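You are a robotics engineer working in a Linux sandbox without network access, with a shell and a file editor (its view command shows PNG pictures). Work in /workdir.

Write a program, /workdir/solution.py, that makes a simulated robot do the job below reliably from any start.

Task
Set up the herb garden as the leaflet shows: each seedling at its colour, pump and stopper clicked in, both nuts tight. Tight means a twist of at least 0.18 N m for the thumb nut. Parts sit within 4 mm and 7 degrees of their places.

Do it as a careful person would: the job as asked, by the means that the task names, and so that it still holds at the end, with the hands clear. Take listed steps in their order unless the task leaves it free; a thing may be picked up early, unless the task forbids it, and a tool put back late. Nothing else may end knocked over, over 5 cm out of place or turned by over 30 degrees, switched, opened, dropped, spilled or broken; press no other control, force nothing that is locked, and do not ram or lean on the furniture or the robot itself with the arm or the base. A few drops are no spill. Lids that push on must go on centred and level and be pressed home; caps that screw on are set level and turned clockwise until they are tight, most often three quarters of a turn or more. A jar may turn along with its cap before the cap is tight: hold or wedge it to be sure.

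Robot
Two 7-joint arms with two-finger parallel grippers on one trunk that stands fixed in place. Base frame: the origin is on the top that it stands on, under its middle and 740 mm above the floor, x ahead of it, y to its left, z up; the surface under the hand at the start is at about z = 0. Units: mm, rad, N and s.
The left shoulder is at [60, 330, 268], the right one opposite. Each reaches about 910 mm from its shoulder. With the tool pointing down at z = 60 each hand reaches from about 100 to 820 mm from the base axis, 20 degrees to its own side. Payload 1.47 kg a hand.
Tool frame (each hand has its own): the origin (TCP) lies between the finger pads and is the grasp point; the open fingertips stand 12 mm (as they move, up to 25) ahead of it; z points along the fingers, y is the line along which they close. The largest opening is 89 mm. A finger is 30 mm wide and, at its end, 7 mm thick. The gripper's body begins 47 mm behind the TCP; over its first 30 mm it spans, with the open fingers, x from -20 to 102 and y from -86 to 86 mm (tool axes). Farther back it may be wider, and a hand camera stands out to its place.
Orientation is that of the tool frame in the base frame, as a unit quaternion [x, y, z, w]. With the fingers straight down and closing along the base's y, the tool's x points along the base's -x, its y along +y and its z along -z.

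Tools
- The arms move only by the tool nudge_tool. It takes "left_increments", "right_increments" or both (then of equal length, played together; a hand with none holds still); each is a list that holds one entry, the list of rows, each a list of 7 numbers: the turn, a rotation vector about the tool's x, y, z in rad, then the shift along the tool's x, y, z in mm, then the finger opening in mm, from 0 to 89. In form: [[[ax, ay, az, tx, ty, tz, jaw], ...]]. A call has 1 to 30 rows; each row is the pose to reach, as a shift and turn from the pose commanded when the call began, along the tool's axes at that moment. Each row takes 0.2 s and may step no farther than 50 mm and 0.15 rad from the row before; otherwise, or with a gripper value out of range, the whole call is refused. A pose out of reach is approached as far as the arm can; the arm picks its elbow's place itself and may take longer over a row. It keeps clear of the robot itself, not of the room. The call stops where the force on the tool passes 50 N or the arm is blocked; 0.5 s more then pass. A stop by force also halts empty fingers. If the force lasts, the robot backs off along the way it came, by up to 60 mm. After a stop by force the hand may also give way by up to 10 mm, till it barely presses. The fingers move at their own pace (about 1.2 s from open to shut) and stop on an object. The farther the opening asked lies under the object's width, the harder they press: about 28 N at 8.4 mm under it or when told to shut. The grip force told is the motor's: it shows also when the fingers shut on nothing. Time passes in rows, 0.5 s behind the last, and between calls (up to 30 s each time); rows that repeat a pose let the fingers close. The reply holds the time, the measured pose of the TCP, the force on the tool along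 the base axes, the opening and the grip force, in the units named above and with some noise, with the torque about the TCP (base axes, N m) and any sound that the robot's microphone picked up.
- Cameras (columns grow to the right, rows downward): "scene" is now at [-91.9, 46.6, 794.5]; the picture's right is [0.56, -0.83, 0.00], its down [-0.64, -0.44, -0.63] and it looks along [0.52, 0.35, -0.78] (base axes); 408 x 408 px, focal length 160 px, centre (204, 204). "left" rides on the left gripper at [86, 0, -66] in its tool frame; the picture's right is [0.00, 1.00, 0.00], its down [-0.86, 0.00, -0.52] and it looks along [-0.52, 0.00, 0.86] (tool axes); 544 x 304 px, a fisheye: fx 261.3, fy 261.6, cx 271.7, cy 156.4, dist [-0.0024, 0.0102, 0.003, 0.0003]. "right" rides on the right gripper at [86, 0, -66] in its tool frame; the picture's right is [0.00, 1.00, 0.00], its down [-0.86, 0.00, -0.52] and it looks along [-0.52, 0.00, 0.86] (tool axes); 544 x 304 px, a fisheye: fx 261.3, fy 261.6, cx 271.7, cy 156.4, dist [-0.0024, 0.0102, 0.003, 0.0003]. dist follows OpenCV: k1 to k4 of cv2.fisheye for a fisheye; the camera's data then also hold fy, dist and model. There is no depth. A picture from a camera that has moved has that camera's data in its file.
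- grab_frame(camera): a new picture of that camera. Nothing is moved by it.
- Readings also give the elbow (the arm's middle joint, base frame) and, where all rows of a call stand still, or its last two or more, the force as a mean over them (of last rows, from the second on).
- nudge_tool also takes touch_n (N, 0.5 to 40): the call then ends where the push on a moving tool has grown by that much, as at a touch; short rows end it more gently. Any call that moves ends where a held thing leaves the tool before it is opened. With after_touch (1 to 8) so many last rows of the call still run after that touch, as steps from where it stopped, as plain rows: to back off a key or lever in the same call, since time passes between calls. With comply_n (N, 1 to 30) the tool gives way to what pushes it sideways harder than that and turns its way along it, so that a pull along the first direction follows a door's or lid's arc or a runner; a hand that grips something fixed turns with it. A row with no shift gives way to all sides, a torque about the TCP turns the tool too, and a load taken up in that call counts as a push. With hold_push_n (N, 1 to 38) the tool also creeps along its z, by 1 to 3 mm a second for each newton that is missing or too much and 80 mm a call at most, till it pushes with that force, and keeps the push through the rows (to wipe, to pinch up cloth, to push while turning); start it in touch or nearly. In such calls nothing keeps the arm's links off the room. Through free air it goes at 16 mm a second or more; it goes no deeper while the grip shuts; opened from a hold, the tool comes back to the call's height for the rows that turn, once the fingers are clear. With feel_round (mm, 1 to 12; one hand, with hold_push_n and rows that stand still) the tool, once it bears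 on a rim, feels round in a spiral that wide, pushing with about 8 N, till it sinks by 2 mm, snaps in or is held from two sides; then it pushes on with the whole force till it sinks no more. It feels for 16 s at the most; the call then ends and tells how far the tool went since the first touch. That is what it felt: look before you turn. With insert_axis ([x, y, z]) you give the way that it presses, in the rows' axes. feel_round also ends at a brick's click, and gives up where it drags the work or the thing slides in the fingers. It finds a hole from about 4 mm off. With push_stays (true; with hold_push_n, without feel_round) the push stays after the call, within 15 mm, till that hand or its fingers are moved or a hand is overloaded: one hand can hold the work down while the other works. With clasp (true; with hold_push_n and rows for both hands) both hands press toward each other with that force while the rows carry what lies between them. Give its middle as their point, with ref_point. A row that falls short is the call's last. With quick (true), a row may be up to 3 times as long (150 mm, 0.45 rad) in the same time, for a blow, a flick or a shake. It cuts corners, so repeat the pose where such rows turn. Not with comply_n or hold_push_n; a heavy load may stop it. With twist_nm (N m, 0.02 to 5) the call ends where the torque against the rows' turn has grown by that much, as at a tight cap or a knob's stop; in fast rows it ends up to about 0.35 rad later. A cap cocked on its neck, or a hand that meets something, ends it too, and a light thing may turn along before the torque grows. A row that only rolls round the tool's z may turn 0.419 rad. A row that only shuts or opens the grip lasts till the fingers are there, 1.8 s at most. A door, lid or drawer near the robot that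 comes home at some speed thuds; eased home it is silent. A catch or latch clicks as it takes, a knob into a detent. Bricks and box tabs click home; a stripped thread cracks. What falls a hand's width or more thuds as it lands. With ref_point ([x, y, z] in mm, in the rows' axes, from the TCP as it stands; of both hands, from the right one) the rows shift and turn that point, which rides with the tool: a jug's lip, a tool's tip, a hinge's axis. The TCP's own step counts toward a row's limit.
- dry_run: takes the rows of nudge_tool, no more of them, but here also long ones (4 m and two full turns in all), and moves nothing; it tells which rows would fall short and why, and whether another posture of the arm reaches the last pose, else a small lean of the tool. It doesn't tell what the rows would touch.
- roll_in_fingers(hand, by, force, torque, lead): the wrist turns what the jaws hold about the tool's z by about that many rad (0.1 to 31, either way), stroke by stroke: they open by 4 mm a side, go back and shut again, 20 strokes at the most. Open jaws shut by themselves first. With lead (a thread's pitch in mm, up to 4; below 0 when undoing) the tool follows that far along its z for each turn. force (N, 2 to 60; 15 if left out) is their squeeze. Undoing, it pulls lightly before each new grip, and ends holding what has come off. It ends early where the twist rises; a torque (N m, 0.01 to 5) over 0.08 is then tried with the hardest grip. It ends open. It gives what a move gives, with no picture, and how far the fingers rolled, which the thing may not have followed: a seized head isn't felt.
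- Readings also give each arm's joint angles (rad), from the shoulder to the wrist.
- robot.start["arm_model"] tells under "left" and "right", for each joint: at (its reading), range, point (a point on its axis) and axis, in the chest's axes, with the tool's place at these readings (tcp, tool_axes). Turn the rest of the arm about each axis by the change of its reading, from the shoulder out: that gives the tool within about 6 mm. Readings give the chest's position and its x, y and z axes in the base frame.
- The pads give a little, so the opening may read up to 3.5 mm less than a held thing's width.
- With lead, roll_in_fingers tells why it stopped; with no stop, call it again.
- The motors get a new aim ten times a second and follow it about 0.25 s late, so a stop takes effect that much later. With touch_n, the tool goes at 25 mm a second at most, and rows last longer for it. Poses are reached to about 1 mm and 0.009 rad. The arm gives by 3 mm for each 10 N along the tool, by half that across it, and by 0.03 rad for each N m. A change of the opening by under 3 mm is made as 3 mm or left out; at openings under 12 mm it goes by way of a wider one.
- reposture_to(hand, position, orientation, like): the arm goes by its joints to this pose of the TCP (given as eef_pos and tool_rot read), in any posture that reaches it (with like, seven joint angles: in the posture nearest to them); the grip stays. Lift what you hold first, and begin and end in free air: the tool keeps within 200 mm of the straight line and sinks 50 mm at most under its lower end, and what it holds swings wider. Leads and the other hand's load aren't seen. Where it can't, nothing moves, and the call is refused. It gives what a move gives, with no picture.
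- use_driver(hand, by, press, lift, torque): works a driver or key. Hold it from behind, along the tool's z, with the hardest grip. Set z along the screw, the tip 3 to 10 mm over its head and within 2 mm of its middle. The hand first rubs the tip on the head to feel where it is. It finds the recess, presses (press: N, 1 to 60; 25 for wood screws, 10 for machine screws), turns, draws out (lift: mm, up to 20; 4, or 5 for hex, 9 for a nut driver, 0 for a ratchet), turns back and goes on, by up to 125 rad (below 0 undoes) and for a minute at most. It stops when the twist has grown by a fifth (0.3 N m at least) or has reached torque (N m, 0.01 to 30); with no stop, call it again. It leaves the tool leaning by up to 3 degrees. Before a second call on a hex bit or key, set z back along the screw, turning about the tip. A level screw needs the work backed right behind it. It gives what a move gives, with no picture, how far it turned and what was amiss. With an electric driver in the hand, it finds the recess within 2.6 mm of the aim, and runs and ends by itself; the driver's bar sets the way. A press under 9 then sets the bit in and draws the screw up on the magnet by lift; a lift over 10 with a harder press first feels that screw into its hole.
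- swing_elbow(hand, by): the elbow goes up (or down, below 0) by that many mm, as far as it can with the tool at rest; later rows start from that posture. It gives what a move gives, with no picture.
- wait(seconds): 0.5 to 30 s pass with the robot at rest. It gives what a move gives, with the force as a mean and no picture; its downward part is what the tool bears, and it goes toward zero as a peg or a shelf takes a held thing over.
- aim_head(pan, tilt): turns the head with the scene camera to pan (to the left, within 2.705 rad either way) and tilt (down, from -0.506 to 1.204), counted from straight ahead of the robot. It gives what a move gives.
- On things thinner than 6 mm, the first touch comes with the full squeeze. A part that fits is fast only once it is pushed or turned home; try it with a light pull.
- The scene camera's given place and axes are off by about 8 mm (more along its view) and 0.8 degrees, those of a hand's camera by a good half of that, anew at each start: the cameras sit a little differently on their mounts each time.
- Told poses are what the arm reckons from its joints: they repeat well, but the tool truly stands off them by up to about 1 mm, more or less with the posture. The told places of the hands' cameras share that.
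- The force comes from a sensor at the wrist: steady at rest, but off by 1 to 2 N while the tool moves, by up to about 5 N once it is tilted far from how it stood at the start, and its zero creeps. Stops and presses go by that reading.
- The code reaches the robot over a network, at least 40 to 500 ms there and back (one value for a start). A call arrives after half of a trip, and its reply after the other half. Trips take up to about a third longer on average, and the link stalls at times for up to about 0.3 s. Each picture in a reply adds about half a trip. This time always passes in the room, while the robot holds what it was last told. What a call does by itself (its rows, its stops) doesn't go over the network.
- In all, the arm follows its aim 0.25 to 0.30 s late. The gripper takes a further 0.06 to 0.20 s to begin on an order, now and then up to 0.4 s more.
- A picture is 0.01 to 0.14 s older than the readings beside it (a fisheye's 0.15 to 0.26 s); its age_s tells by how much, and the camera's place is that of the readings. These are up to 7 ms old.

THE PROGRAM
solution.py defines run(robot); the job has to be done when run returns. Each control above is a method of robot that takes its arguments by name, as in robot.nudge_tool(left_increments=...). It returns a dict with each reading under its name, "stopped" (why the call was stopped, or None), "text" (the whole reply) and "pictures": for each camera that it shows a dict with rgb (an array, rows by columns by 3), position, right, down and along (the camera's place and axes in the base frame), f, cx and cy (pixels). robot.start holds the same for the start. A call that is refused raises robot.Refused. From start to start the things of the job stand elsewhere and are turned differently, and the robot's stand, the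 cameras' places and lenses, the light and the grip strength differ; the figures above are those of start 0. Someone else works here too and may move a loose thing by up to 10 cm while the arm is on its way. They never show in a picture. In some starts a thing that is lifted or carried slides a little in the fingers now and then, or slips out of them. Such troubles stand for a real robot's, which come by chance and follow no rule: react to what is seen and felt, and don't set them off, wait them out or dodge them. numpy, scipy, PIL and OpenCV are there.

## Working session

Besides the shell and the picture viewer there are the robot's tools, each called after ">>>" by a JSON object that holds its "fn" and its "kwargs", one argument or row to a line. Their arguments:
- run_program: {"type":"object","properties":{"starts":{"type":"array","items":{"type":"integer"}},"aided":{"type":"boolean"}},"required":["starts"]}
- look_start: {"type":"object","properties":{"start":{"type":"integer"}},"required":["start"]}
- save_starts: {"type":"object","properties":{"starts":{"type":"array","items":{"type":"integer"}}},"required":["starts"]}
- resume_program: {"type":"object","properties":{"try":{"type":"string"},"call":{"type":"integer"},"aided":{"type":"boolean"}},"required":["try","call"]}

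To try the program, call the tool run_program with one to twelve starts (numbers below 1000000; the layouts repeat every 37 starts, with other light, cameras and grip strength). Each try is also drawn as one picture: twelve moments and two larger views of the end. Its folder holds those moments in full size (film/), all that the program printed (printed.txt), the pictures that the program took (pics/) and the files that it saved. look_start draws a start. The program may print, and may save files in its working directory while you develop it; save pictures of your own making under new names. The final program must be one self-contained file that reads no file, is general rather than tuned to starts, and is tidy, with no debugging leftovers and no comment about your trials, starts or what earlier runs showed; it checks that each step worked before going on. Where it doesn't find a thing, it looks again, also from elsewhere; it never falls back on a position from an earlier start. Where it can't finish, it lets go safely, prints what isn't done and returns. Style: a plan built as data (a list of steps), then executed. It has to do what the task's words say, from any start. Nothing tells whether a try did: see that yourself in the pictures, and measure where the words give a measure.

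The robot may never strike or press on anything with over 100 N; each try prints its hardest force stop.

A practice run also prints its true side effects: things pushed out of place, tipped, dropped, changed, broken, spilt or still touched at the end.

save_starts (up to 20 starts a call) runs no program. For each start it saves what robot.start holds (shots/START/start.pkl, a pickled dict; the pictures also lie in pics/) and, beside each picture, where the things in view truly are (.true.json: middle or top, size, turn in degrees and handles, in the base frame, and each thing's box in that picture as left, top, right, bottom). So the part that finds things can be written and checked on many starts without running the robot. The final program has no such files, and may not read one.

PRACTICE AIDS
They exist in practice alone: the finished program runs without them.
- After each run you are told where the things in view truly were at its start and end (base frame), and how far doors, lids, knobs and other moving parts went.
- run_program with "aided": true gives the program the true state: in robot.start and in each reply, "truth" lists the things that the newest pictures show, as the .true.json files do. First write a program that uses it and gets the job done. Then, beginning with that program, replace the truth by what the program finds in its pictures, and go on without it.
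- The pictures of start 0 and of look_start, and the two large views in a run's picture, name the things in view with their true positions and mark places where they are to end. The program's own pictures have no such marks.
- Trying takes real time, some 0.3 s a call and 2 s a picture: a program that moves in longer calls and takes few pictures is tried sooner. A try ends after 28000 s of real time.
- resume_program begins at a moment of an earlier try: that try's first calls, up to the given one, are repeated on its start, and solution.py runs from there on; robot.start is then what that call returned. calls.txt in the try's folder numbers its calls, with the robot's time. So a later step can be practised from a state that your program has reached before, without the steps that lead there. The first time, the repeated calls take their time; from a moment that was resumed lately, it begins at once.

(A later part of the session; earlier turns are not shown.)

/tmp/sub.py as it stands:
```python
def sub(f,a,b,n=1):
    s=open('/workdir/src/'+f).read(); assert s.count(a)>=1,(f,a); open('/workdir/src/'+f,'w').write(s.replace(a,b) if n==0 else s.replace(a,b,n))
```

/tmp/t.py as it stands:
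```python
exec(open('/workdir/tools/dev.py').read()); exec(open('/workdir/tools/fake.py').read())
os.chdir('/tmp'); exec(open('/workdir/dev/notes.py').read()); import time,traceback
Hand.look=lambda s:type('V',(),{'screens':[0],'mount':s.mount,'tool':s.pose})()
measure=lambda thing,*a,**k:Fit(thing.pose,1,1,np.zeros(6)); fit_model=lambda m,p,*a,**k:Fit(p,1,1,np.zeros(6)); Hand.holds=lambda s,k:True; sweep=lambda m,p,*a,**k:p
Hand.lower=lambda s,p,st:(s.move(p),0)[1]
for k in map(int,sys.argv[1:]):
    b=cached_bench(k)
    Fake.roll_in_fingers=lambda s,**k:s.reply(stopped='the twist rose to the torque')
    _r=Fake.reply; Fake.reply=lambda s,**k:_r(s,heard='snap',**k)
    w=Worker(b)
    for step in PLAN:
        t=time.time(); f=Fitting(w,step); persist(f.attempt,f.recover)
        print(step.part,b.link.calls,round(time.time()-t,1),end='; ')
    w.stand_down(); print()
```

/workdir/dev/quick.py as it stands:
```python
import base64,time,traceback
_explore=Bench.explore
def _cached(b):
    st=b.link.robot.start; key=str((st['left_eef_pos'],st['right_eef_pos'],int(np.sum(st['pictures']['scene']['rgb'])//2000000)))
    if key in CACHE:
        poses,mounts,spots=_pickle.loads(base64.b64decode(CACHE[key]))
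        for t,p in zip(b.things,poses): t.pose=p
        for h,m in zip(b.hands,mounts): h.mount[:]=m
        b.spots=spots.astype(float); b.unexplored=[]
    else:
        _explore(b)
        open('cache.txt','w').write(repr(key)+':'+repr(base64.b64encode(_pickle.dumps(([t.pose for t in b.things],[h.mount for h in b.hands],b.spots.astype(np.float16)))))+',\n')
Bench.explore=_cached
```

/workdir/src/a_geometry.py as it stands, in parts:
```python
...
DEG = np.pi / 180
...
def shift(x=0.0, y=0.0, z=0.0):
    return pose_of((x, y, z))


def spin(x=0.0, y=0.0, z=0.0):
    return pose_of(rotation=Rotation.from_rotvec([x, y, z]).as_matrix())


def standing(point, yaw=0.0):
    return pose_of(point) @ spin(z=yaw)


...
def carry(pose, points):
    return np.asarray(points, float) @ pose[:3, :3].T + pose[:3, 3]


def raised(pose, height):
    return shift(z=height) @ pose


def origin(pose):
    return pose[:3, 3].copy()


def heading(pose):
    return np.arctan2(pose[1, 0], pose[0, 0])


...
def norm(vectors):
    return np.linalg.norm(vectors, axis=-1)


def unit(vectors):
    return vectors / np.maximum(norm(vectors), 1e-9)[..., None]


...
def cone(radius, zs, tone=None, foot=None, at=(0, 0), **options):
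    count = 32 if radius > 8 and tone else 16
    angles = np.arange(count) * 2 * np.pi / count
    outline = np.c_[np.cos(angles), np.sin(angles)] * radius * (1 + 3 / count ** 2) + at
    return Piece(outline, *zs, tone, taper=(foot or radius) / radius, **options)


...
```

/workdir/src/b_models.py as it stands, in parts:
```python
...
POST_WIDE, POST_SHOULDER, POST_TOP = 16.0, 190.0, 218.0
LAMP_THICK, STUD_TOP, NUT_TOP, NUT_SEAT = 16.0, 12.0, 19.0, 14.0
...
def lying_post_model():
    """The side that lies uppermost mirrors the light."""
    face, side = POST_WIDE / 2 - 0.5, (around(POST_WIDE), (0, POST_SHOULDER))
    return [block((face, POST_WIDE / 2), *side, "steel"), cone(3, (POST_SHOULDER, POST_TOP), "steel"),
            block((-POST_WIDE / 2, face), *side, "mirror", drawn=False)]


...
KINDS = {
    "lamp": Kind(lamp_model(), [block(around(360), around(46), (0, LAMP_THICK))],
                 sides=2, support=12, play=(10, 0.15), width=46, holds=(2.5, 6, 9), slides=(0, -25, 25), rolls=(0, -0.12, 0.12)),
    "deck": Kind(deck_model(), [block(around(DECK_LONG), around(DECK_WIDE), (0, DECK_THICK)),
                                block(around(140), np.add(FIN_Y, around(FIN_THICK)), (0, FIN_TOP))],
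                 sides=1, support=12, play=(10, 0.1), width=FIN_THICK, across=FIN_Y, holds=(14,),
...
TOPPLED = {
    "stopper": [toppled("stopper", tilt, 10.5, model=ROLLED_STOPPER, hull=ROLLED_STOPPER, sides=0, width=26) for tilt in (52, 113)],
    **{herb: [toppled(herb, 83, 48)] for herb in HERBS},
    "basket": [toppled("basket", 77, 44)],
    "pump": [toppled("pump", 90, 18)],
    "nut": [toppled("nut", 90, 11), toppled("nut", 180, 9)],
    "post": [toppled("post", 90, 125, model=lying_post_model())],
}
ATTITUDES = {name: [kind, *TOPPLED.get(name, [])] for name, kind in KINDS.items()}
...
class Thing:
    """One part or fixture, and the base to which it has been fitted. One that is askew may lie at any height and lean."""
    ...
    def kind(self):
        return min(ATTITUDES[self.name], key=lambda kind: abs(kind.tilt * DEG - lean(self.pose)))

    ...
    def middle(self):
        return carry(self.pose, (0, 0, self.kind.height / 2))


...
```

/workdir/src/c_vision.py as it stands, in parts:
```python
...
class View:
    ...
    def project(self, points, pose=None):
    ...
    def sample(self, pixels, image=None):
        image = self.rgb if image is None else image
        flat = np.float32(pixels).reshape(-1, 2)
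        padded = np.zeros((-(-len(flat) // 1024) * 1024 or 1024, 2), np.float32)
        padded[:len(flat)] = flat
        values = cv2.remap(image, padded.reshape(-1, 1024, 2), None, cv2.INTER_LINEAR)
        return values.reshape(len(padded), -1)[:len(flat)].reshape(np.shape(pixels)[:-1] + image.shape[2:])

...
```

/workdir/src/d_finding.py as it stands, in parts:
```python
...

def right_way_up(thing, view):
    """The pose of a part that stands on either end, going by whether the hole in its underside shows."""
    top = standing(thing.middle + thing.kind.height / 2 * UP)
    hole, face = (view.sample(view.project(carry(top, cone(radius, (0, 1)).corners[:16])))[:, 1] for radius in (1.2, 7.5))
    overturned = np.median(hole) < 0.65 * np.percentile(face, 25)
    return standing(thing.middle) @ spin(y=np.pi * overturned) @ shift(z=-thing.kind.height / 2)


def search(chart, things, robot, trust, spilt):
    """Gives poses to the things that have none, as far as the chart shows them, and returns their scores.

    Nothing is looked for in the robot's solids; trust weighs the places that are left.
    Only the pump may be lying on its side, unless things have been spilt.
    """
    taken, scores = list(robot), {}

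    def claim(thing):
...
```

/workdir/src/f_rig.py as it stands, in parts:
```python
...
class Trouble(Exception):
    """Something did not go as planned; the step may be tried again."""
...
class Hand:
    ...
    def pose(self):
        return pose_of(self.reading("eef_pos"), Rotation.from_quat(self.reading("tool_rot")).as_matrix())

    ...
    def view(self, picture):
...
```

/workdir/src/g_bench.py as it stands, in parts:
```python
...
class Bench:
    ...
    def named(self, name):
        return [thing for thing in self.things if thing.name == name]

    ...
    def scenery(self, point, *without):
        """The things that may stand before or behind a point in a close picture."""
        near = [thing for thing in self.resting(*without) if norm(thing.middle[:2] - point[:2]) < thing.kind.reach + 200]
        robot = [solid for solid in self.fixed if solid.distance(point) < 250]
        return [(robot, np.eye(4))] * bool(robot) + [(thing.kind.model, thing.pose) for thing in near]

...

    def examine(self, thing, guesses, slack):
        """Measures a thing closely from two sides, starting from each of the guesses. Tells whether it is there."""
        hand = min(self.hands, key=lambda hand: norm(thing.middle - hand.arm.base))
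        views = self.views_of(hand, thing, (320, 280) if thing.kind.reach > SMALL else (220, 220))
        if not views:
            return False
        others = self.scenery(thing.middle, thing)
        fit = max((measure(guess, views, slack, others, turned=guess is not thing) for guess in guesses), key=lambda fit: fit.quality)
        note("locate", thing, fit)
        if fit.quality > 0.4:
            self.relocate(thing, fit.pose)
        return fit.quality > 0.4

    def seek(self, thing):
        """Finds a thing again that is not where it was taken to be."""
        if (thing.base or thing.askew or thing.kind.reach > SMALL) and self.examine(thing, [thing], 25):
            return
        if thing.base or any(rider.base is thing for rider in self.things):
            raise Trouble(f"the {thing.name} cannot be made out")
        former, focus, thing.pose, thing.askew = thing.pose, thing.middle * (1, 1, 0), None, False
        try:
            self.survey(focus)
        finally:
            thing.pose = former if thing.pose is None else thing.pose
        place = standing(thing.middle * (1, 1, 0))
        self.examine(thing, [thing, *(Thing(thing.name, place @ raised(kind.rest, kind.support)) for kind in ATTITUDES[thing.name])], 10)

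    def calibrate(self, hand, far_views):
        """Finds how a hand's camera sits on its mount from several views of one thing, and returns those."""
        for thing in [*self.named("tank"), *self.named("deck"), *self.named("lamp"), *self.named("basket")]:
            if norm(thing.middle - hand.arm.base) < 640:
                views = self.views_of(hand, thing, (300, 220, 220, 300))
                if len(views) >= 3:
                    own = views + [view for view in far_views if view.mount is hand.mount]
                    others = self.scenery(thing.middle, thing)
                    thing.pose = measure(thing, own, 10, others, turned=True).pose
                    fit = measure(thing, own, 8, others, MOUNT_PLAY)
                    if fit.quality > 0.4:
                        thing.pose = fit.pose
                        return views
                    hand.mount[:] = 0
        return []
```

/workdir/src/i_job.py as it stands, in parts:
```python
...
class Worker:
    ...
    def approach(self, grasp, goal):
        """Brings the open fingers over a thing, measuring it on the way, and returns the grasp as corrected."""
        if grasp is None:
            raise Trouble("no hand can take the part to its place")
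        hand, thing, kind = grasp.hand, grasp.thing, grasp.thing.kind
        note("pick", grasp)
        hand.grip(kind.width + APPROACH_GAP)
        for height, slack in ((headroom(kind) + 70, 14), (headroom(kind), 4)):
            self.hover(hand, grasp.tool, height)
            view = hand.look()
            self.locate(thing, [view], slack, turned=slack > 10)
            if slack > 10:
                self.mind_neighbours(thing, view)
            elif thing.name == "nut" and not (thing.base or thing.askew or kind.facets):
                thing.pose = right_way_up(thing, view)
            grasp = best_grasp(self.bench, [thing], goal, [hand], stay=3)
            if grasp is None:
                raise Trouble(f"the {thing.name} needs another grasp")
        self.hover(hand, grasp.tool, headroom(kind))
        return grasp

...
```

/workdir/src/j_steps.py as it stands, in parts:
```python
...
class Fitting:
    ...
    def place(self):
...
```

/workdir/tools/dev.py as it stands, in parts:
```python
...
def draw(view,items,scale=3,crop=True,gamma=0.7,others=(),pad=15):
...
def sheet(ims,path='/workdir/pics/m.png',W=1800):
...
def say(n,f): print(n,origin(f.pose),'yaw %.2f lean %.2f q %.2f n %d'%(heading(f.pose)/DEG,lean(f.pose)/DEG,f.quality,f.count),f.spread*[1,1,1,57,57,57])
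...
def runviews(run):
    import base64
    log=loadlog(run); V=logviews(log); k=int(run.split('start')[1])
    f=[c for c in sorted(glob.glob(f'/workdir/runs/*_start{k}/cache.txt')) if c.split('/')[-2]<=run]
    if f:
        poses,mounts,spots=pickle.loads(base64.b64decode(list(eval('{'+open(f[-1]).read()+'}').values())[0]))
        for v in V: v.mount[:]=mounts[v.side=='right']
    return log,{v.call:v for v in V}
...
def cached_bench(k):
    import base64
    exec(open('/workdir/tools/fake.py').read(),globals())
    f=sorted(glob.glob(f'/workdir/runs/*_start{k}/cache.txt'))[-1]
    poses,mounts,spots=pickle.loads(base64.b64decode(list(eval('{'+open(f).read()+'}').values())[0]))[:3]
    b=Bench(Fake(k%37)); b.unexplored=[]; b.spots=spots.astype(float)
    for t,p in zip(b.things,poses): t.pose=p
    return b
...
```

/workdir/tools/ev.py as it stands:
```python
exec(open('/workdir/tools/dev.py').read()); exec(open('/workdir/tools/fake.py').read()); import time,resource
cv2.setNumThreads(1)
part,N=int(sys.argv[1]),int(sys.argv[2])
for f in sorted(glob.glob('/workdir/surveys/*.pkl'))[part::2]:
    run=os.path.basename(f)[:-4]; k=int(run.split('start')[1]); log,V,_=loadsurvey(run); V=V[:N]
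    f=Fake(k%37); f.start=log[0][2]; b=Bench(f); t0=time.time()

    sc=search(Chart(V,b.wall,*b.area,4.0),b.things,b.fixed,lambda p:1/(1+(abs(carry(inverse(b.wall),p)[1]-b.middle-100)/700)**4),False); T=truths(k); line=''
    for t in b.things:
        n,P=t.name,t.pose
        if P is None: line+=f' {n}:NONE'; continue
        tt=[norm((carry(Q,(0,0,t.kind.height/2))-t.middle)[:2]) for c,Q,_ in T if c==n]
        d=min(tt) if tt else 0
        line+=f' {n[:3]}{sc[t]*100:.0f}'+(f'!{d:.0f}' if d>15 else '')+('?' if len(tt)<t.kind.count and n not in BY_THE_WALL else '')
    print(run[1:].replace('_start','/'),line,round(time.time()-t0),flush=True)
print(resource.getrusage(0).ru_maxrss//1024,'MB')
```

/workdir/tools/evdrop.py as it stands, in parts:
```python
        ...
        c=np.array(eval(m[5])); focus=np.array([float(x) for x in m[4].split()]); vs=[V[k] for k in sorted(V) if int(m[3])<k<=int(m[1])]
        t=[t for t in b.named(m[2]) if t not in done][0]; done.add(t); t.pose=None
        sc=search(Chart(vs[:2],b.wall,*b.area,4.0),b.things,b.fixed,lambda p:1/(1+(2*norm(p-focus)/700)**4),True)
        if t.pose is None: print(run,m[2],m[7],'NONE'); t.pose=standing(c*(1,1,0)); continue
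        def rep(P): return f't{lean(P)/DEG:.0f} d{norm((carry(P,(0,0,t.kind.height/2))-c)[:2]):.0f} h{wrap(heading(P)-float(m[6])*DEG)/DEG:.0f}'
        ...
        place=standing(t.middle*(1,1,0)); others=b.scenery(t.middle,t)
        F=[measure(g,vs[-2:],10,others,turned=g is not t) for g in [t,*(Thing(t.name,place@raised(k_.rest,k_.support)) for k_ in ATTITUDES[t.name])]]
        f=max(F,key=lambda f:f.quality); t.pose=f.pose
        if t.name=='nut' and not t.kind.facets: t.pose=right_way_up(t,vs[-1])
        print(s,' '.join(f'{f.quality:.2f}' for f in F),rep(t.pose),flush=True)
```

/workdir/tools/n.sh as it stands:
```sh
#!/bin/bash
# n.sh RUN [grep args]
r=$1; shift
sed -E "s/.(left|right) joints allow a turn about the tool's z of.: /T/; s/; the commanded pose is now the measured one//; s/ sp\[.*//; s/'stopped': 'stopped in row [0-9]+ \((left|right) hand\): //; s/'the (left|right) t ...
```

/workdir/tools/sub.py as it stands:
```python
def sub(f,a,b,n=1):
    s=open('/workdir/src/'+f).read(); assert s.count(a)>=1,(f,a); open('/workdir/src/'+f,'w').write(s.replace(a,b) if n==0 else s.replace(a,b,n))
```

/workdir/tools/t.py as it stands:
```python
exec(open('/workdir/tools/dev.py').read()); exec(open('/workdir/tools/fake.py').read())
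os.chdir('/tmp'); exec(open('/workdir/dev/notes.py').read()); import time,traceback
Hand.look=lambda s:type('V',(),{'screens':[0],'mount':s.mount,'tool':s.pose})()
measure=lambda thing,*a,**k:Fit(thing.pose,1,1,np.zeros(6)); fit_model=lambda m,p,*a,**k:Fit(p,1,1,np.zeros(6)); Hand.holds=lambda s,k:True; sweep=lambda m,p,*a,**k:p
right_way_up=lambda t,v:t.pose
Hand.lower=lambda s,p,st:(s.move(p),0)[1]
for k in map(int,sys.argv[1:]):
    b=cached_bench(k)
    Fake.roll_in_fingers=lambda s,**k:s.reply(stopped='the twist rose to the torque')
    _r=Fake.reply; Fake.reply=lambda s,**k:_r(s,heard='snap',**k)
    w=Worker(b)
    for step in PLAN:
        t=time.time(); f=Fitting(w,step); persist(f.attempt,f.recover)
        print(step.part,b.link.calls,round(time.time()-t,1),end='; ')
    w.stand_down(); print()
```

```bash
cd /workdir; cat > /tmp/e.py <<'E'
exec(open('/workdir/tools/sub.py').read())
sub('b_models.py','model=lying_post_model())]','model=lying_post_model(), hull=KINDS["post"].hull[:1])]')
f='d_finding.py'
s=open('/workdir/src/'+f).read()
a=s.index('def right_way_up('); b=s.index('def search(')
s=s[:a]+'''def right_way_round(nut, view):
    """A nut's pose, turned end for end if the end that a view shows has its threaded hole where it should not, or lacks it."""
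    facing = unit(origin(view.pose) - nut.middle) @ nut.pose[:3, 2]
    end = nut.pose @ shift(z=NUT_TOP * (facing > 0))
    rings = np.array([cone(radius, (0, 1)).corners[:16] for radius in (1, 2.5, 7.5)])
    greens = view.sample(view.project(carry(end, rings)))[..., 1]
    hole = np.percentile(greens[:2], 20) < 0.65 * np.percentile(greens[2], 25)
    return nut.pose @ shift(z=NUT_TOP) @ spin(y=np.pi) if abs(facing) > 0.35 and hole == (facing > 0) else nut.pose


'''+s[b:]
open('/workdir/src/'+f,'w').write(s)
f='i_job.py'
sub(f,'''            elif thing.name == "nut" and not (thing.base or thing.askew or kind.facets):
                thing.pose = right_way_up(thing, view)
''','''            elif thing.name == "nut" and not (thing.base or thing.askew):
                thing.pose = right_way_round(thing, view)
''')
sub(f,'''            if grasp is None:
                raise Trouble(f"the {thing.name} needs another grasp")''','''            if grasp is None or thing.kind is not kind:
                raise Trouble(f"the {thing.name} needs another grasp")''')
f='g_bench.py'
sub(f,'''    def examine(self, thing, guesses, slack):
        """Measures a thing closely from two sides, starting from each of the guesses. Tells whether it is there."""''','''    def examine(self, thing, slack, spilt=False):
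        """Measures a thing closely from two sides and tells whether it is there. If spilt, it may lie any way."""''')
sub(f,'''        others = self.scenery(thing.middle, thing)
        fit = max((measure(guess, views, slack, others, turned=guess is not thing) for guess in guesses), key=lambda fit: fit.quality)
''','''        others, place = self.scenery(thing.middle, thing), standing(thing.middle * (1, 1, 0))
        guesses = [thing] + [Thing(thing.name, place @ kind.rest) for kind in ATTITUDES[thing.name] if spilt and kind is not thing.kind]
        fit = max((measure(guess, views, slack, others, turned=spilt) for guess in guesses), key=lambda fit: fit.quality)
''')
sub(f,'self.examine(thing, [thing], 25)','self.examine(thing, 25)')
s=open('/workdir/src/'+f).read()
a=s.index('        place = standing(thing.middle * (1, 1, 0))\n        self.examine'); b=s.index('    def calibrate(')
s=s[:a]+'        self.examine(thing, 10, spilt=True)\n\n'+s[b:]
open('/workdir/src/'+f,'w').write(s)
E
python3 /tmp/e.py; sed -i 's/right_way_up/right_way_round/' tools/t.py
python3 - <<'E'
s=open('/workdir/tools/evdrop.py').read()
s=s.replace("turned=g is not t) for g in [t,*(Thing(t.name,place@raised(k_.rest,k_.support)) for k_ in ATTITUDES[t.name])]]","turned=True) for g in [t,*(Thing(t.name,place@k_.rest) for k_ in ATTITUDES[t.name] if k_ is not t.kind)]]")
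s=s.replace("        if t.name=='nut' and not t.kind.facets: t.pose=right_way_up(t,vs[-1])","""        if t.name=='nut':
            for v in vs[-3:]: t.pose=measure(t,[v],3).pose; P=right_way_round(t,v); s+=f' f{unit(origin(v.pose)-t.middle)@t.pose[:3,2]:.2f}'+'*'*(P is not t.pose); t.pose=P""")
s=s.replace("t.pose=None\n","t.pose=None\n        if m[2] not in os.environ.get('K',m[2]): t.pose=standing(c*(1,1,0)); continue\n",1)
open('/workdir/tools/evdrop.py','w').write(s)
E
export K=nutpost; (python3 tools/evdrop.py 023_start4 023_start7 > /tmp/o1 2>&1 & python3 tools/evdrop.py 023_start15 023_start18 > /tmp/o2 2>&1; wait); cat /tmp/o1 /tmp/o2
```

```text
start4 nut 0: s0.96 t0 d0 h134 | f0.86 f0.87 f0.86 0.74 0.53 0.52 t0 d1 h134
start4 post 90: s0.78 t90 d12 h-47 | 0.82 0.00 t90 d13 h-47
start7 nut 180: s0.96 t0 d0 h178 | f0.96* f-0.86 f-0.95 0.72 0.51 0.50 t180 d4 h-3
start7 nut 88: s0.95 t90 d1 h-90 | f0.23 f-0.01 f-0.32 0.70 0.47 0.44 t90 d2 h90
start7 post 90: s0.64 t90 d14 h-135 | 0.73 0.33 t90 d11 h-135
start15 nut 0: s0.96 t0 d2 h-120 | f0.87 f1.00 0.86 0.61 0.81 t0 d1 h-120
start15 nut 86: s0.96 t90 d3 h3 | f0.02 f-0.52* f0.47 0.78 0.57 0.62 t90 d1 h177
start15 post 0: s0.57 t0 d2 h100 | 0.67 0.00 t0 d1 h-180
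start18 nut 133: s0.90 t90 d5 h-28 | f-0.10 f0.51 f-0.56* 0.55 0.43 0.44 t90 d10 h-49
start18 nut 88: s0.96 t90 d3 h96 | f0.44 f0.14 f-0.16 0.70 0.45 0.32 t90 d2 h-89
```

```bash
cd /workdir; tools/n.sh 022_start6 -n -E "locate post|TROUB" | head -12; (python3 tools/ev.py 0 6 > /tmp/o1 2>&1 & python3 tools/ev.py 1 6 > /tmp/o2 2>&1; wait); cat /tmp/o1 /tmp/o2 | grep -E "!|NONE|MB|Error" | cut -c1-200
```

```text
36: 154   316 locate post q0.72 n163 [-1.1 1.3 0.0][0.0 0.0 -2.9] at [137.2 145.1 6.0] T[0.8 0.9 0.0]t0
37: 154   316 locate post q0.56 n41 [-1.0 7.5 -0.0][0.0 0.0 -10.3] at [180.7 191.9 6.0] T[5.3 -3.9 0.0]t0
73: 220   430 TROUBLE the basket is not where it was
191: 443   820 locate post q0.70 n68 [0.6 0.5 0.0][0.0 0.0 91.4] at [137.4 145.8 6.0] T[0.6 0.2 0.0]t0
192: 443   820 locate post q0.65 n56 [1.3 -5.5 0.0][0.0 0.0 11.5] at [184.7 187.9 6.0] T[1.3 0.1 0.0]t0
193: 445   825 locate post q0.66 n103 [-0.0 0.1 0.0][0.0 0.0 -1.4] at [137.3 145.7 6.0] T[0.7 0.3 0.0]t0
204: 468   866 locate post q0.60 n64 [0.8 0.0 0.0][0.0 0.0 0.4] at [173.1 -106.8 6.0] T[0.9 -0.2 0.0]t0
207: 480   888 locate post q0.57 n73 [1.5 -0.8 0.0][0.0 0.0 0.1] at [186.3 188.2 6.0] T[-0.3 -0.2 0.0]t0
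208: 482   892 locate post q0.23 n106 [-0.3 -0.4 0.0][0.0 0.0 0.1] at [186.4 187.7 6.0] T[-0.4 0.3 0.0]t0
209: 482   892 TROUBLE the post is not where it was
211: 575  1065 locate post q0.59 n73 [0.3 0.2 0.0][0.0 0.0 -2.2] at [186.2 187.8 6.0] T[-0.2 0.2 0.0]t0
212: 577  1069 locate post q0.19 n101 [0.1 0.1 0.0][0.0 0.0 2.8] at [186.2 187.9 6.0] T[-0.2 0.1 0.0]t0
18/6  lam65 dec47 tan26 carton:NONE lea16 sto69? sag41 min46 thy36 bas66 bas71 bas58 bas62 bas64 pum71 nut78 nut76 pos52 pos46 9
344 MB
14/51  lam60 dec46 tan39 car30 lea10 sto80 sag46 min50 thy33 bas56 bas58 bas55 bas57 bas56 pum76 nut74 nut63 pos73? pos62!67? 10
21/1  lam41 dec67 tan53 car18 lea10 sto80? sag51 min41 thy31 bas56 bas66 bas64 bas67 bas74 pum48 nut77 nut65 pos68 pos28!32 9
348 MB
```

```bash
cd /workdir; cat > /tmp/a.py <<'E'
exec(open('/workdir/tools/dev.py').read())
log,V=runviews('022_start6'); b=cached_bench(6); ims=[]
t=min(b.named('post'),key=lambda t:norm(t.middle[:2]-(186,188))); o=[p for p in b.named('post') if p is not t][0]; o.pose=None
t.pose=standing((186.3,188,6),heading(t.pose))
for c in (480,482,577):
    f=measure(t,[V[c]],4,b.scenery(t.middle,t),turned=c==480); say(c,f); t.pose=f.pose; ims.append(draw(V[c],[(t.kind.model,f.pose)],2,others=b.scenery(t.middle,t),pad=40))
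log,V=runviews('023_start7'); vs=[V[k] for k in sorted(V) if 283<k<=292]; K=TOPPLED['post'][0]
for yaw in range(0,360,15):
    t=Thing('post',standing((5,627,0),yaw*DEG)@K.rest); f=measure(t,vs[-2:],15)
    if f.quality>.5: print(yaw,f.quality,f.count,f.pose[:3,2],origin(f.pose)); ims.append(draw(vs[-1],[(K.model,f.pose)],2,pad=25))
sheet(ims)
E
python3 /tmp/a.py
```

```text
480 [186.31 188.25   6.  ] yaw 41.81 lean 0.00 q 0.60 n 68 [0.28 0.28 0.   0.   0.   2.05]
482 [186.37 187.76   6.  ] yaw 41.83 lean 0.00 q 0.41 n 53 [0.36 0.33 0.   0.   0.   2.82]
577 [186.07 187.83   6.  ] yaw 44.53 lean 0.00 q 0.35 n 48 [0.49 0.39 0.   0.   0.   3.63]
45 0.8346327794157962 200 [-0.37 -0.93  0.  ] [ 46.04 727.76   8.  ]
60 0.8347391233719779 200 [-0.37 -0.93  0.  ] [ 46.04 727.81   8.  ]
75 0.8347360939470195 200 [-0.37 -0.93  0.  ] [ 46.04 727.81   8.  ]
225 0.8373497133188527 196 [0.37 0.93 0.  ] [-24.88 551.57   8.  ]
240 0.8374399561793872 196 [0.37 0.93 0.  ] [-24.85 551.6    8.  ]
255 0.8375152315839405 196 [0.37 0.93 0.  ] [-24.86 551.57   8.  ]
```

View /workdir/pics/m.png

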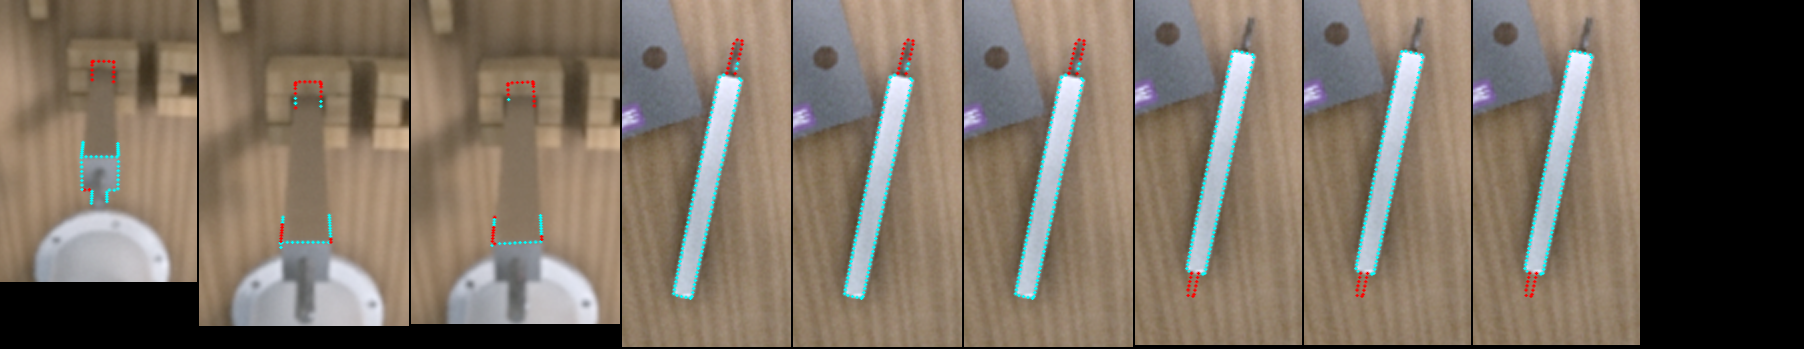

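```bash
cd /workdir; python3 - <<'E'
exec(open('/workdir/tools/sub.py').read())
sub('b_models.py','''*side, "steel"), cone(3, (POST_SHOULDER, POST_TOP), "steel"),''','''*side, "steel"), cone(3, (POST_SHOULDER, POST_TOP), "mirror"),''')
E
python3 /tmp/a.py | tail -6 | cut -c1-30; python3 tools/t.py 4 2>&1 | tail -3; python3 tools/build.py dev/notes.py dev/quick.py dev/record.py fresh; python3 -c "import ast;ast.parse(open('/workdir/solution.py').read())"; df -h /workdir | tail -1
```

```text
45 0.7334294795451463 205 [-0.
60 0.9197401555330301 207 [-0.
75 0.9198229642133764 207 [-0.
225 0.8591529997079275 198 [0.
240 0.8591728309771102 198 [0.
255 0.859074415795319 198 [0.3
pump 49 7.7; deck 76 1.1; stopper 94 0.4; basket 115 2.1; basket 136 1.9; basket 161 1.6; basket 182 1.2; basil 202 1.1; thyme 222 1.0; mint 240 1.3; sage 258 1.4; post 279 0.9; post 297 0.6; lamp 319 2.8; nut 346 1.5; nut 373 1.3; 
/dev/vda        252G  2.9G   79G   4% /
```

>>> {"fn": "run_program", "kwargs": {
  "starts": [8,9,11,12,13,14],
  "aided": true
}}

```text
start 8: the program ran to its end; ended at 498 s after 219 calls; force stops 0; side effects: herb pump is still touched; picture: runs/024_start8/film.png
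truly, at the start (base frame, mm): herb garden tank middle [251.0, 241.0, 35.0], turned -79.0 degrees; planting deck middle [341.0, 501.0, 26.0], turned -1.0 degrees; net basket middle [134.0, 12.0, 26.0], turned 104.0 degrees; basil seedling middle [352.0, -205.0, 47.0], turned -90.0 degrees; net basket middle [350.0, -82.0, 26.0], turned -74.0 degrees; thyme seedling middle [287.0, -121.0, 43.0], turned 84.0 degrees; net basket middle [437.0, -39.0, 26.0], turned 131.0 degrees; mint seedling middle [546.0, -239.0, 43.0], turned 105.0 degrees; net basket middle [167.0, -157.0, 26.0], turned 53.0 degrees; sage seedling middle [298.0, -205.0, 47.0], turned -90.0 degrees; lamp post middle [236.0, 653.0, 115.0], turned -115.0 degrees; lamp post middle [294.0, 626.0, 115.0], turned -115.0 degrees; grow lamp middle [412.0, 190.0, 22.0], turned -93.0 degrees; water pump middle [193.0, -79.0, 17.0], turned -24.0 degrees; thumb nut middle [341.0, 3.0, 10.0], turned -59.0 degrees; thumb nut middle [583.0, -114.0, 10.0], turned -25.0 degrees
truly, at the end (base frame, mm): herb garden tank middle [251.0, 241.0, 35.0], turned -79.0 degrees; planting deck middle [341.0, 501.0, 26.0], turned -1.0 degrees; net basket middle [134.0, 12.0, 26.0], turned 104.0 degrees; basil seedling middle [352.0, -205.0, 47.0], turned -90.0 degrees; net basket middle [350.0, -82.0, 26.0], turned -74.0 degrees; thyme seedling middle [287.0, -121.0, 43.0], turned 84.0 degrees; net basket middle [437.0, -39.0, 26.0], turned 131.0 degrees; mint seedling middle [546.0, -239.0, 43.0], turned 105.0 degrees; net basket middle [167.0, -157.0, 26.0], turned 53.0 degrees; sage seedling middle [298.0, -205.0, 47.0], turned -90.0 degrees; lamp post middle [236.0, 653.0, 115.0], turned -115.0 degrees; lamp post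 middle [294.0, 626.0, 115.0], turned -115.0 degrees; grow lamp middle [412.0, 190.0, 22.0], turned -93.0 degrees; water pump middle [445.0, -183.0, 87.0], turned 75.0 degrees; thumb nut middle [341.0, 3.0, 10.0], turned -59.0 degrees; filler stopper middle [197.0, -1.0, 13.0], turned 158.0 degrees
Trying again: the pump met something on the table
Trying again: the pump cannot reach its place as it is held
Trying again: reposture_to was refused: it found no way there; nothing moved
Trying again: the pump met something on the table
Trying again: the pump met something on the table
Trying again: the pump met something on the table
Trying again: the pump met something on the table
Trying again: the pump met something on the table
Trying again: the pump met something on the table
Trying again: the pump met something on the table
Trying again: the pump met something on the table
Trying again: the pump met something on the table
Stopped, as the pump met something on the table. Not done: pump, deck, stopper, basket, basket, basket, basket, basil, thyme, mint, sage, post, post, lamp, nut, nut.

start 9: the program ran to its end; ended at 418 s after 182 calls; force stops 0; side effects: herb pump is still touched; picture: runs/024_start9/film.png
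truly, at the start (base frame, mm): herb garden tank middle [251.0, 400.0, 35.0], turned -87.0 degrees; planting deck middle [304.0, 677.0, 26.0], turned 174.0 degrees; net basket middle [412.0, -104.0, 26.0], turned -66.0 degrees; basil seedling middle [338.0, -43.0, 43.0], turned 8.0 degrees; net basket middle [-21.0, 132.0, 26.0], turned 162.0 degrees; thyme seedling middle [81.0, -82.0, 43.0], turned -110.0 degrees; net basket middle [96.0, 210.0, 26.0], turned 155.0 degrees; mint seedling middle [334.0, 88.0, 43.0], turned -116.0 degrees; net basket middle [462.0, 37.0, 26.0], turned -151.0 degrees; sage seedling middle [245.0, -72.0, 43.0], turned -16.0 degrees; lamp post middle [215.0, 820.0, 115.0], turned -64.0 degrees; lamp post middle [273.0, 849.0, 115.0], turned -64.0 degrees; grow lamp middle [368.0, 400.0, 22.0], turned -89.0 degrees; water pump middle [214.0, 125.0, 17.0], turned 27.0 degrees; thumb nut middle [336.0, 177.0, 10.0], turned -174.0 degrees; thumb nut middle [400.0, 153.0, 10.0], turned 84.0 degrees
truly, at the end (base frame, mm): herb garden tank middle [251.0, 400.0, 35.0], turned -87.0 degrees; planting deck middle [304.0, 677.0, 26.0], turned 174.0 degrees; net basket middle [412.0, -104.0, 26.0], turned -66.0 degrees; basil seedling middle [338.0, -43.0, 43.0], turned 8.0 degrees; net basket middle [-21.0, 132.0, 26.0], turned 162.0 degrees; thyme seedling middle [81.0, -82.0, 43.0], turned -110.0 degrees; net basket middle [96.0, 210.0, 26.0], turned 155.0 degrees; mint seedling middle [334.0, 88.0, 43.0], turned -116.0 degrees; net basket middle [462.0, 37.0, 26.0], turned -151.0 degrees; sage seedling middle [245.0, -72.0, 43.0], turned -16.0 degrees; lamp post middle [215.0, 820.0, 115.0], turned -64.0 degrees; lamp post middle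 [273.0, 849.0, 115.0], turned -64.0 degrees; grow lamp middle [368.0, 400.0, 22.0], turned -89.0 degrees; water pump middle [-45.0, 277.0, 86.0], turned -149.0 degrees; thumb nut middle [336.0, 177.0, 10.0], turned -174.0 degrees; thumb nut middle [400.0, 153.0, 10.0], turned 84.0 degrees
Trying again: the pump met something on the table
Trying again: the pump cannot reach its place as it is held
Trying again: the pump met something on the table
Trying again: the pump met something on the table
Trying again: the pump met something on the table
Trying again: the pump met something on the table
Trying again: the pump met something on the table
Trying again: the pump met something on the table
Trying again: the pump met something on the table
Trying again: the pump met something on the table
Trying again: the pump met something on the table
Trying again: the pump met something on the table
Stopped, as the pump met something on the table. Not done: pump, deck, stopper, basket, basket, basket, basket, basil, thyme, mint, sage, post, post, lamp, nut, nut.

start 11: the program ran to its end; ended at 1659 s after 691 calls; force stops 0; side effects: none; picture: runs/024_start11/film.png
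truly, at the start (base frame, mm): herb garden tank middle [300.0, 230.0, 35.0], turned -87.0 degrees; planting deck middle [369.0, 571.0, 26.0], turned -2.0 degrees; net basket middle [151.0, -36.0, 26.0], turned 151.0 degrees; basil seedling middle [324.0, -162.0, 47.0], turned -89.0 degrees; net basket middle [181.0, 220.0, 26.0], turned 69.0 degrees; thyme seedling middle [56.0, -189.0, 43.0], turned -37.0 degrees; net basket middle [492.0, -235.0, 26.0], turned 86.0 degrees; mint seedling middle [493.0, -101.0, 43.0], turned -169.0 degrees; net basket middle [585.0, -62.0, 26.0], turned 71.0 degrees; sage seedling middle [366.0, -103.0, 43.0], turned 73.0 degrees; lamp post middle [407.0, 685.0, 115.0], turned -93.0 degrees; lamp post middle [470.0, 681.0, 115.0], turned -93.0 degrees; grow lamp middle [422.0, 294.0, 22.0], turned 88.0 degrees; water pump middle [113.0, 54.0, 17.0], turned -52.0 degrees; thumb nut middle [400.0, -48.0, 10.0], turned 151.0 degrees; thumb nut middle [458.0, -27.0, 10.0], turned -47.0 degrees
truly, at the end (base frame, mm): herb garden tank middle [298.0, 229.0, 35.0], turned -87.0 degrees; planting deck middle [299.0, 230.0, 72.0], turned -87.0 degrees; net basket middle [296.0, 327.0, 52.0], turned 21.0 degrees; basil seedling middle [297.0, 327.0, 72.0], turned -175.0 degrees; net basket middle [305.0, 154.0, 52.0], turned -16.0 degrees; thyme seedling middle [298.0, 270.0, 72.0], turned -123.0 degrees; net basket middle [301.0, 212.0, 52.0], turned -90.0 degrees; mint seedling middle [302.0, 211.0, 72.0], turned 120.0 degrees; net basket middle [298.0, 270.0, 52.0], turned 106.0 degrees; sage seedling middle [306.0, 154.0, 72.0], turned 77.0 degrees; lamp post middle [290.0, 393.0, 115.0], turned -179.0 degrees; lamp post middle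 [307.0, 66.0, 115.0], turned -88.0 degrees; grow lamp middle [299.0, 228.0, 204.0], turned -87.0 degrees; thumb nut middle [307.0, 66.0, 219.0], turned 16.0 degrees; thumb nut middle [290.0, 393.0, 219.0], turned -115.0 degrees; filler stopper middle [305.0, 108.0, 70.0], turned -87.0 degrees
Trying again: the stopper is not where it was

start 12: the program ran to its end; ended at 1517 s after 677 calls; force stops 0; side effects: none; picture: runs/024_start12/film.png
truly, at the start (base frame, mm): herb garden tank middle [323.0, 248.0, 35.0], turned -95.0 degrees; planting deck middle [328.0, 541.0, 26.0], turned 174.0 degrees; net basket middle [335.0, -62.0, 26.0], turned 178.0 degrees; basil seedling middle [352.0, -155.0, 47.0], turned -90.0 degrees; net basket middle [259.0, -276.0, 26.0], turned -63.0 degrees; thyme seedling middle [244.0, -155.0, 47.0], turned -90.0 degrees; net basket middle [93.0, -111.0, 26.0], turned -170.0 degrees; mint seedling middle [500.0, -118.0, 43.0], turned -149.0 degrees; net basket middle [518.0, -256.0, 26.0], turned 133.0 degrees; sage seedling middle [194.0, -89.0, 43.0], turned -7.0 degrees; lamp post middle [249.0, 681.0, 115.0], turned -85.0 degrees; lamp post middle [313.0, 687.0, 115.0], turned -85.0 degrees; grow lamp middle [445.0, 207.0, 22.0], turned -90.0 degrees; water pump middle [227.0, -19.0, 23.0], turned -81.0 degrees; thumb nut middle [426.0, -24.0, 10.0], turned 171.0 degrees; thumb nut middle [573.0, -90.0, 10.0], turned -75.0 degrees
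truly, at the end (base frame, mm): herb garden tank middle [319.0, 249.0, 35.0], turned -95.0 degrees; planting deck middle [321.0, 250.0, 72.0], turned -96.0 degrees; net basket middle [333.0, 348.0, 52.0], turned -130.0 degrees; basil seedling middle [332.0, 348.0, 72.0], turned -22.0 degrees; net basket middle [316.0, 173.0, 52.0], turned -24.0 degrees; thyme seedling middle [326.0, 289.0, 72.0], turned -21.0 degrees; net basket middle [327.0, 289.0, 52.0], turned -132.0 degrees; mint seedling middle [321.0, 231.0, 72.0], turned -140.0 degrees; net basket middle [320.0, 231.0, 52.0], turned -52.0 degrees; sage seedling middle [315.0, 173.0, 72.0], turned -58.0 degrees; lamp post middle [305.0, 86.0, 115.0], turned -97.0 degrees; lamp post middle [336.0, 412.0, 115.0], turned 173.0 degrees; grow lamp middle [321.0, 249.0, 204.0], turned 84.0 degrees; thumb nut middle [305.0, 86.0, 219.0], turned -78.0 degrees; thumb nut middle [336.0, 412.0, 219.0], turned 97.0 degrees; filler stopper middle [309.0, 128.0, 70.0], turned -96.0 degrees
Trying again: the basket is not where it was

start 13: the program ran to its end; ended at 1670 s after 714 calls; force stops 0; side effects: none; picture: runs/024_start13/film.png
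truly, at the start (base frame, mm): herb garden tank middle [198.0, 595.0, 35.0], turned -157.0 degrees; planting deck middle [247.0, 838.0, 26.0], turned -13.0 degrees; net basket middle [334.0, 400.0, 26.0], turned 118.0 degrees; basil seedling middle [477.0, 99.0, 43.0], turned 163.0 degrees; net basket middle [97.0, 198.0, 26.0], turned -57.0 degrees; thyme seedling middle [209.0, 33.0, 43.0], turned 77.0 degrees; net basket middle [431.0, 280.0, 26.0], turned 146.0 degrees; mint seedling middle [396.0, 50.0, 43.0], turned 168.0 degrees; net basket middle [159.0, 402.0, 26.0], turned 40.0 degrees; sage seedling middle [300.0, 14.0, 43.0], turned 24.0 degrees; lamp post middle [337.0, 990.0, 115.0], turned -87.0 degrees; lamp post middle [401.0, 994.0, 115.0], turned -87.0 degrees; grow lamp middle [447.0, 543.0, 22.0], turned -90.0 degrees; water pump middle [189.0, 294.0, 17.0], turned 25.0 degrees; thumb nut middle [345.0, 303.0, 10.0], turned -10.0 degrees; thumb nut middle [474.0, 188.0, 10.0], turned -28.0 degrees
truly, at the end (base frame, mm): herb garden tank middle [194.0, 598.0, 35.0], turned -156.0 degrees; planting deck middle [194.0, 598.0, 72.0], turned -156.0 degrees; net basket middle [285.0, 635.0, 52.0], turned 155.0 degrees; basil seedling middle [284.0, 635.0, 72.0], turned 20.0 degrees; net basket middle [179.0, 590.0, 52.0], turned 86.0 degrees; thyme seedling middle [233.0, 613.0, 72.0], turned 130.0 degrees; net basket middle [233.0, 613.0, 52.0], turned -69.0 degrees; mint seedling middle [179.0, 591.0, 72.0], turned -94.0 degrees; net basket middle [125.0, 566.0, 52.0], turned 77.0 degrees; sage seedling middle [124.0, 567.0, 72.0], turned 136.0 degrees; lamp post middle [345.0, 663.0, 115.0], turned 22.0 degrees; lamp post middle [44.0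, 531.0, 115.0], turned 113.0 degrees; grow lamp middle [194.0, 599.0, 204.0], turned -156.0 degrees; thumb nut middle [345.0, 663.0, 219.0], turned -155.0 degrees; thumb nut middle [44.0, 531.0, 219.0], turned -141.0 degrees; filler stopper middle [83.0, 549.0, 70.0], turned -156.0 degrees
Trying again: the pump met something on the table
Trying again: the pump cannot reach its place as it is held

start 14: the program ran to its end; ended at 1420 s after 616 calls; force stops 0; side effects: none; picture: runs/024_start14/film.png
truly, at the start (base frame, mm): herb garden tank middle [117.0, 629.0, 35.0], turned -156.0 degrees; planting deck middle [345.0, 846.0, 26.0], turned 1.0 degrees; net basket middle [97.0, 222.0, 26.0], turned 113.0 degrees; basil seedling middle [402.0, 70.0, 43.0], turned 156.0 degrees; net basket middle [435.0, 277.0, 26.0], turned -19.0 degrees; thyme seedling middle [103.0, 65.0, 43.0], turned 79.0 degrees; net basket middle [307.0, 448.0, 26.0], turned 109.0 degrees; mint seedling middle [484.0, 151.0, 43.0], turned -35.0 degrees; net basket middle [521.0, 248.0, 26.0], turned 56.0 degrees; sage seedling middle [295.0, 129.0, 43.0], turned -10.0 degrees; lamp post middle [171.0, 987.0, 115.0], turned -104.0 degrees; grow lamp middle [417.0, 586.0, 17.0], turned 103.0 degrees; water pump middle [283.0, 377.0, 17.0], turned 77.0 degrees; thumb nut middle [337.0, 356.0, 10.0], turned 177.0 degrees; thumb nut middle [508.0, 322.0, 10.0], turned 32.0 degrees; filler stopper middle [429.0, 343.0, 13.0], turned -81.0 degrees
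truly, at the end (base frame, mm): herb garden tank middle [115.0, 629.0, 35.0], turned -156.0 degrees; planting deck middle [115.0, 628.0, 72.0], turned -156.0 degrees; net basket middle [48.0, 595.0, 52.0], turned -3.0 degrees; basil seedling middle [206.0, 666.0, 72.0], turned -121.0 degrees; net basket middle [153.0, 642.0, 52.0], turned 127.0 degrees; thyme seedling middle [153.0, 642.0, 72.0], turned -138.0 degrees; net basket middle [100.0, 620.0, 52.0], turned -153.0 degrees; mint seedling middle [99.0, 620.0, 72.0], turned 48.0 degrees; net basket middle [206.0, 667.0, 52.0], turned 109.0 degrees; sage seedling middle [47.0, 596.0, 72.0], turned 132.0 degrees; lamp post middle [-35.0, 561.0, 115.0], turned 112.0 degrees; lamp post middle [264.0, 696.0, 115.0], turned 113.0 degrees; grow lamp middle [116.0, 629.0, 204.0], turned -155.0 degrees; thumb nut middle [-35.0, 561.0, 219.0], turned 68.0 degrees; filler stopper middle [4.0, 579.0, 70.0], turned 24.0 degrees
Trying again: reposture_to was refused: it found no way there; nothing moved
Trying again: the pump cannot reach its place as it is held
```

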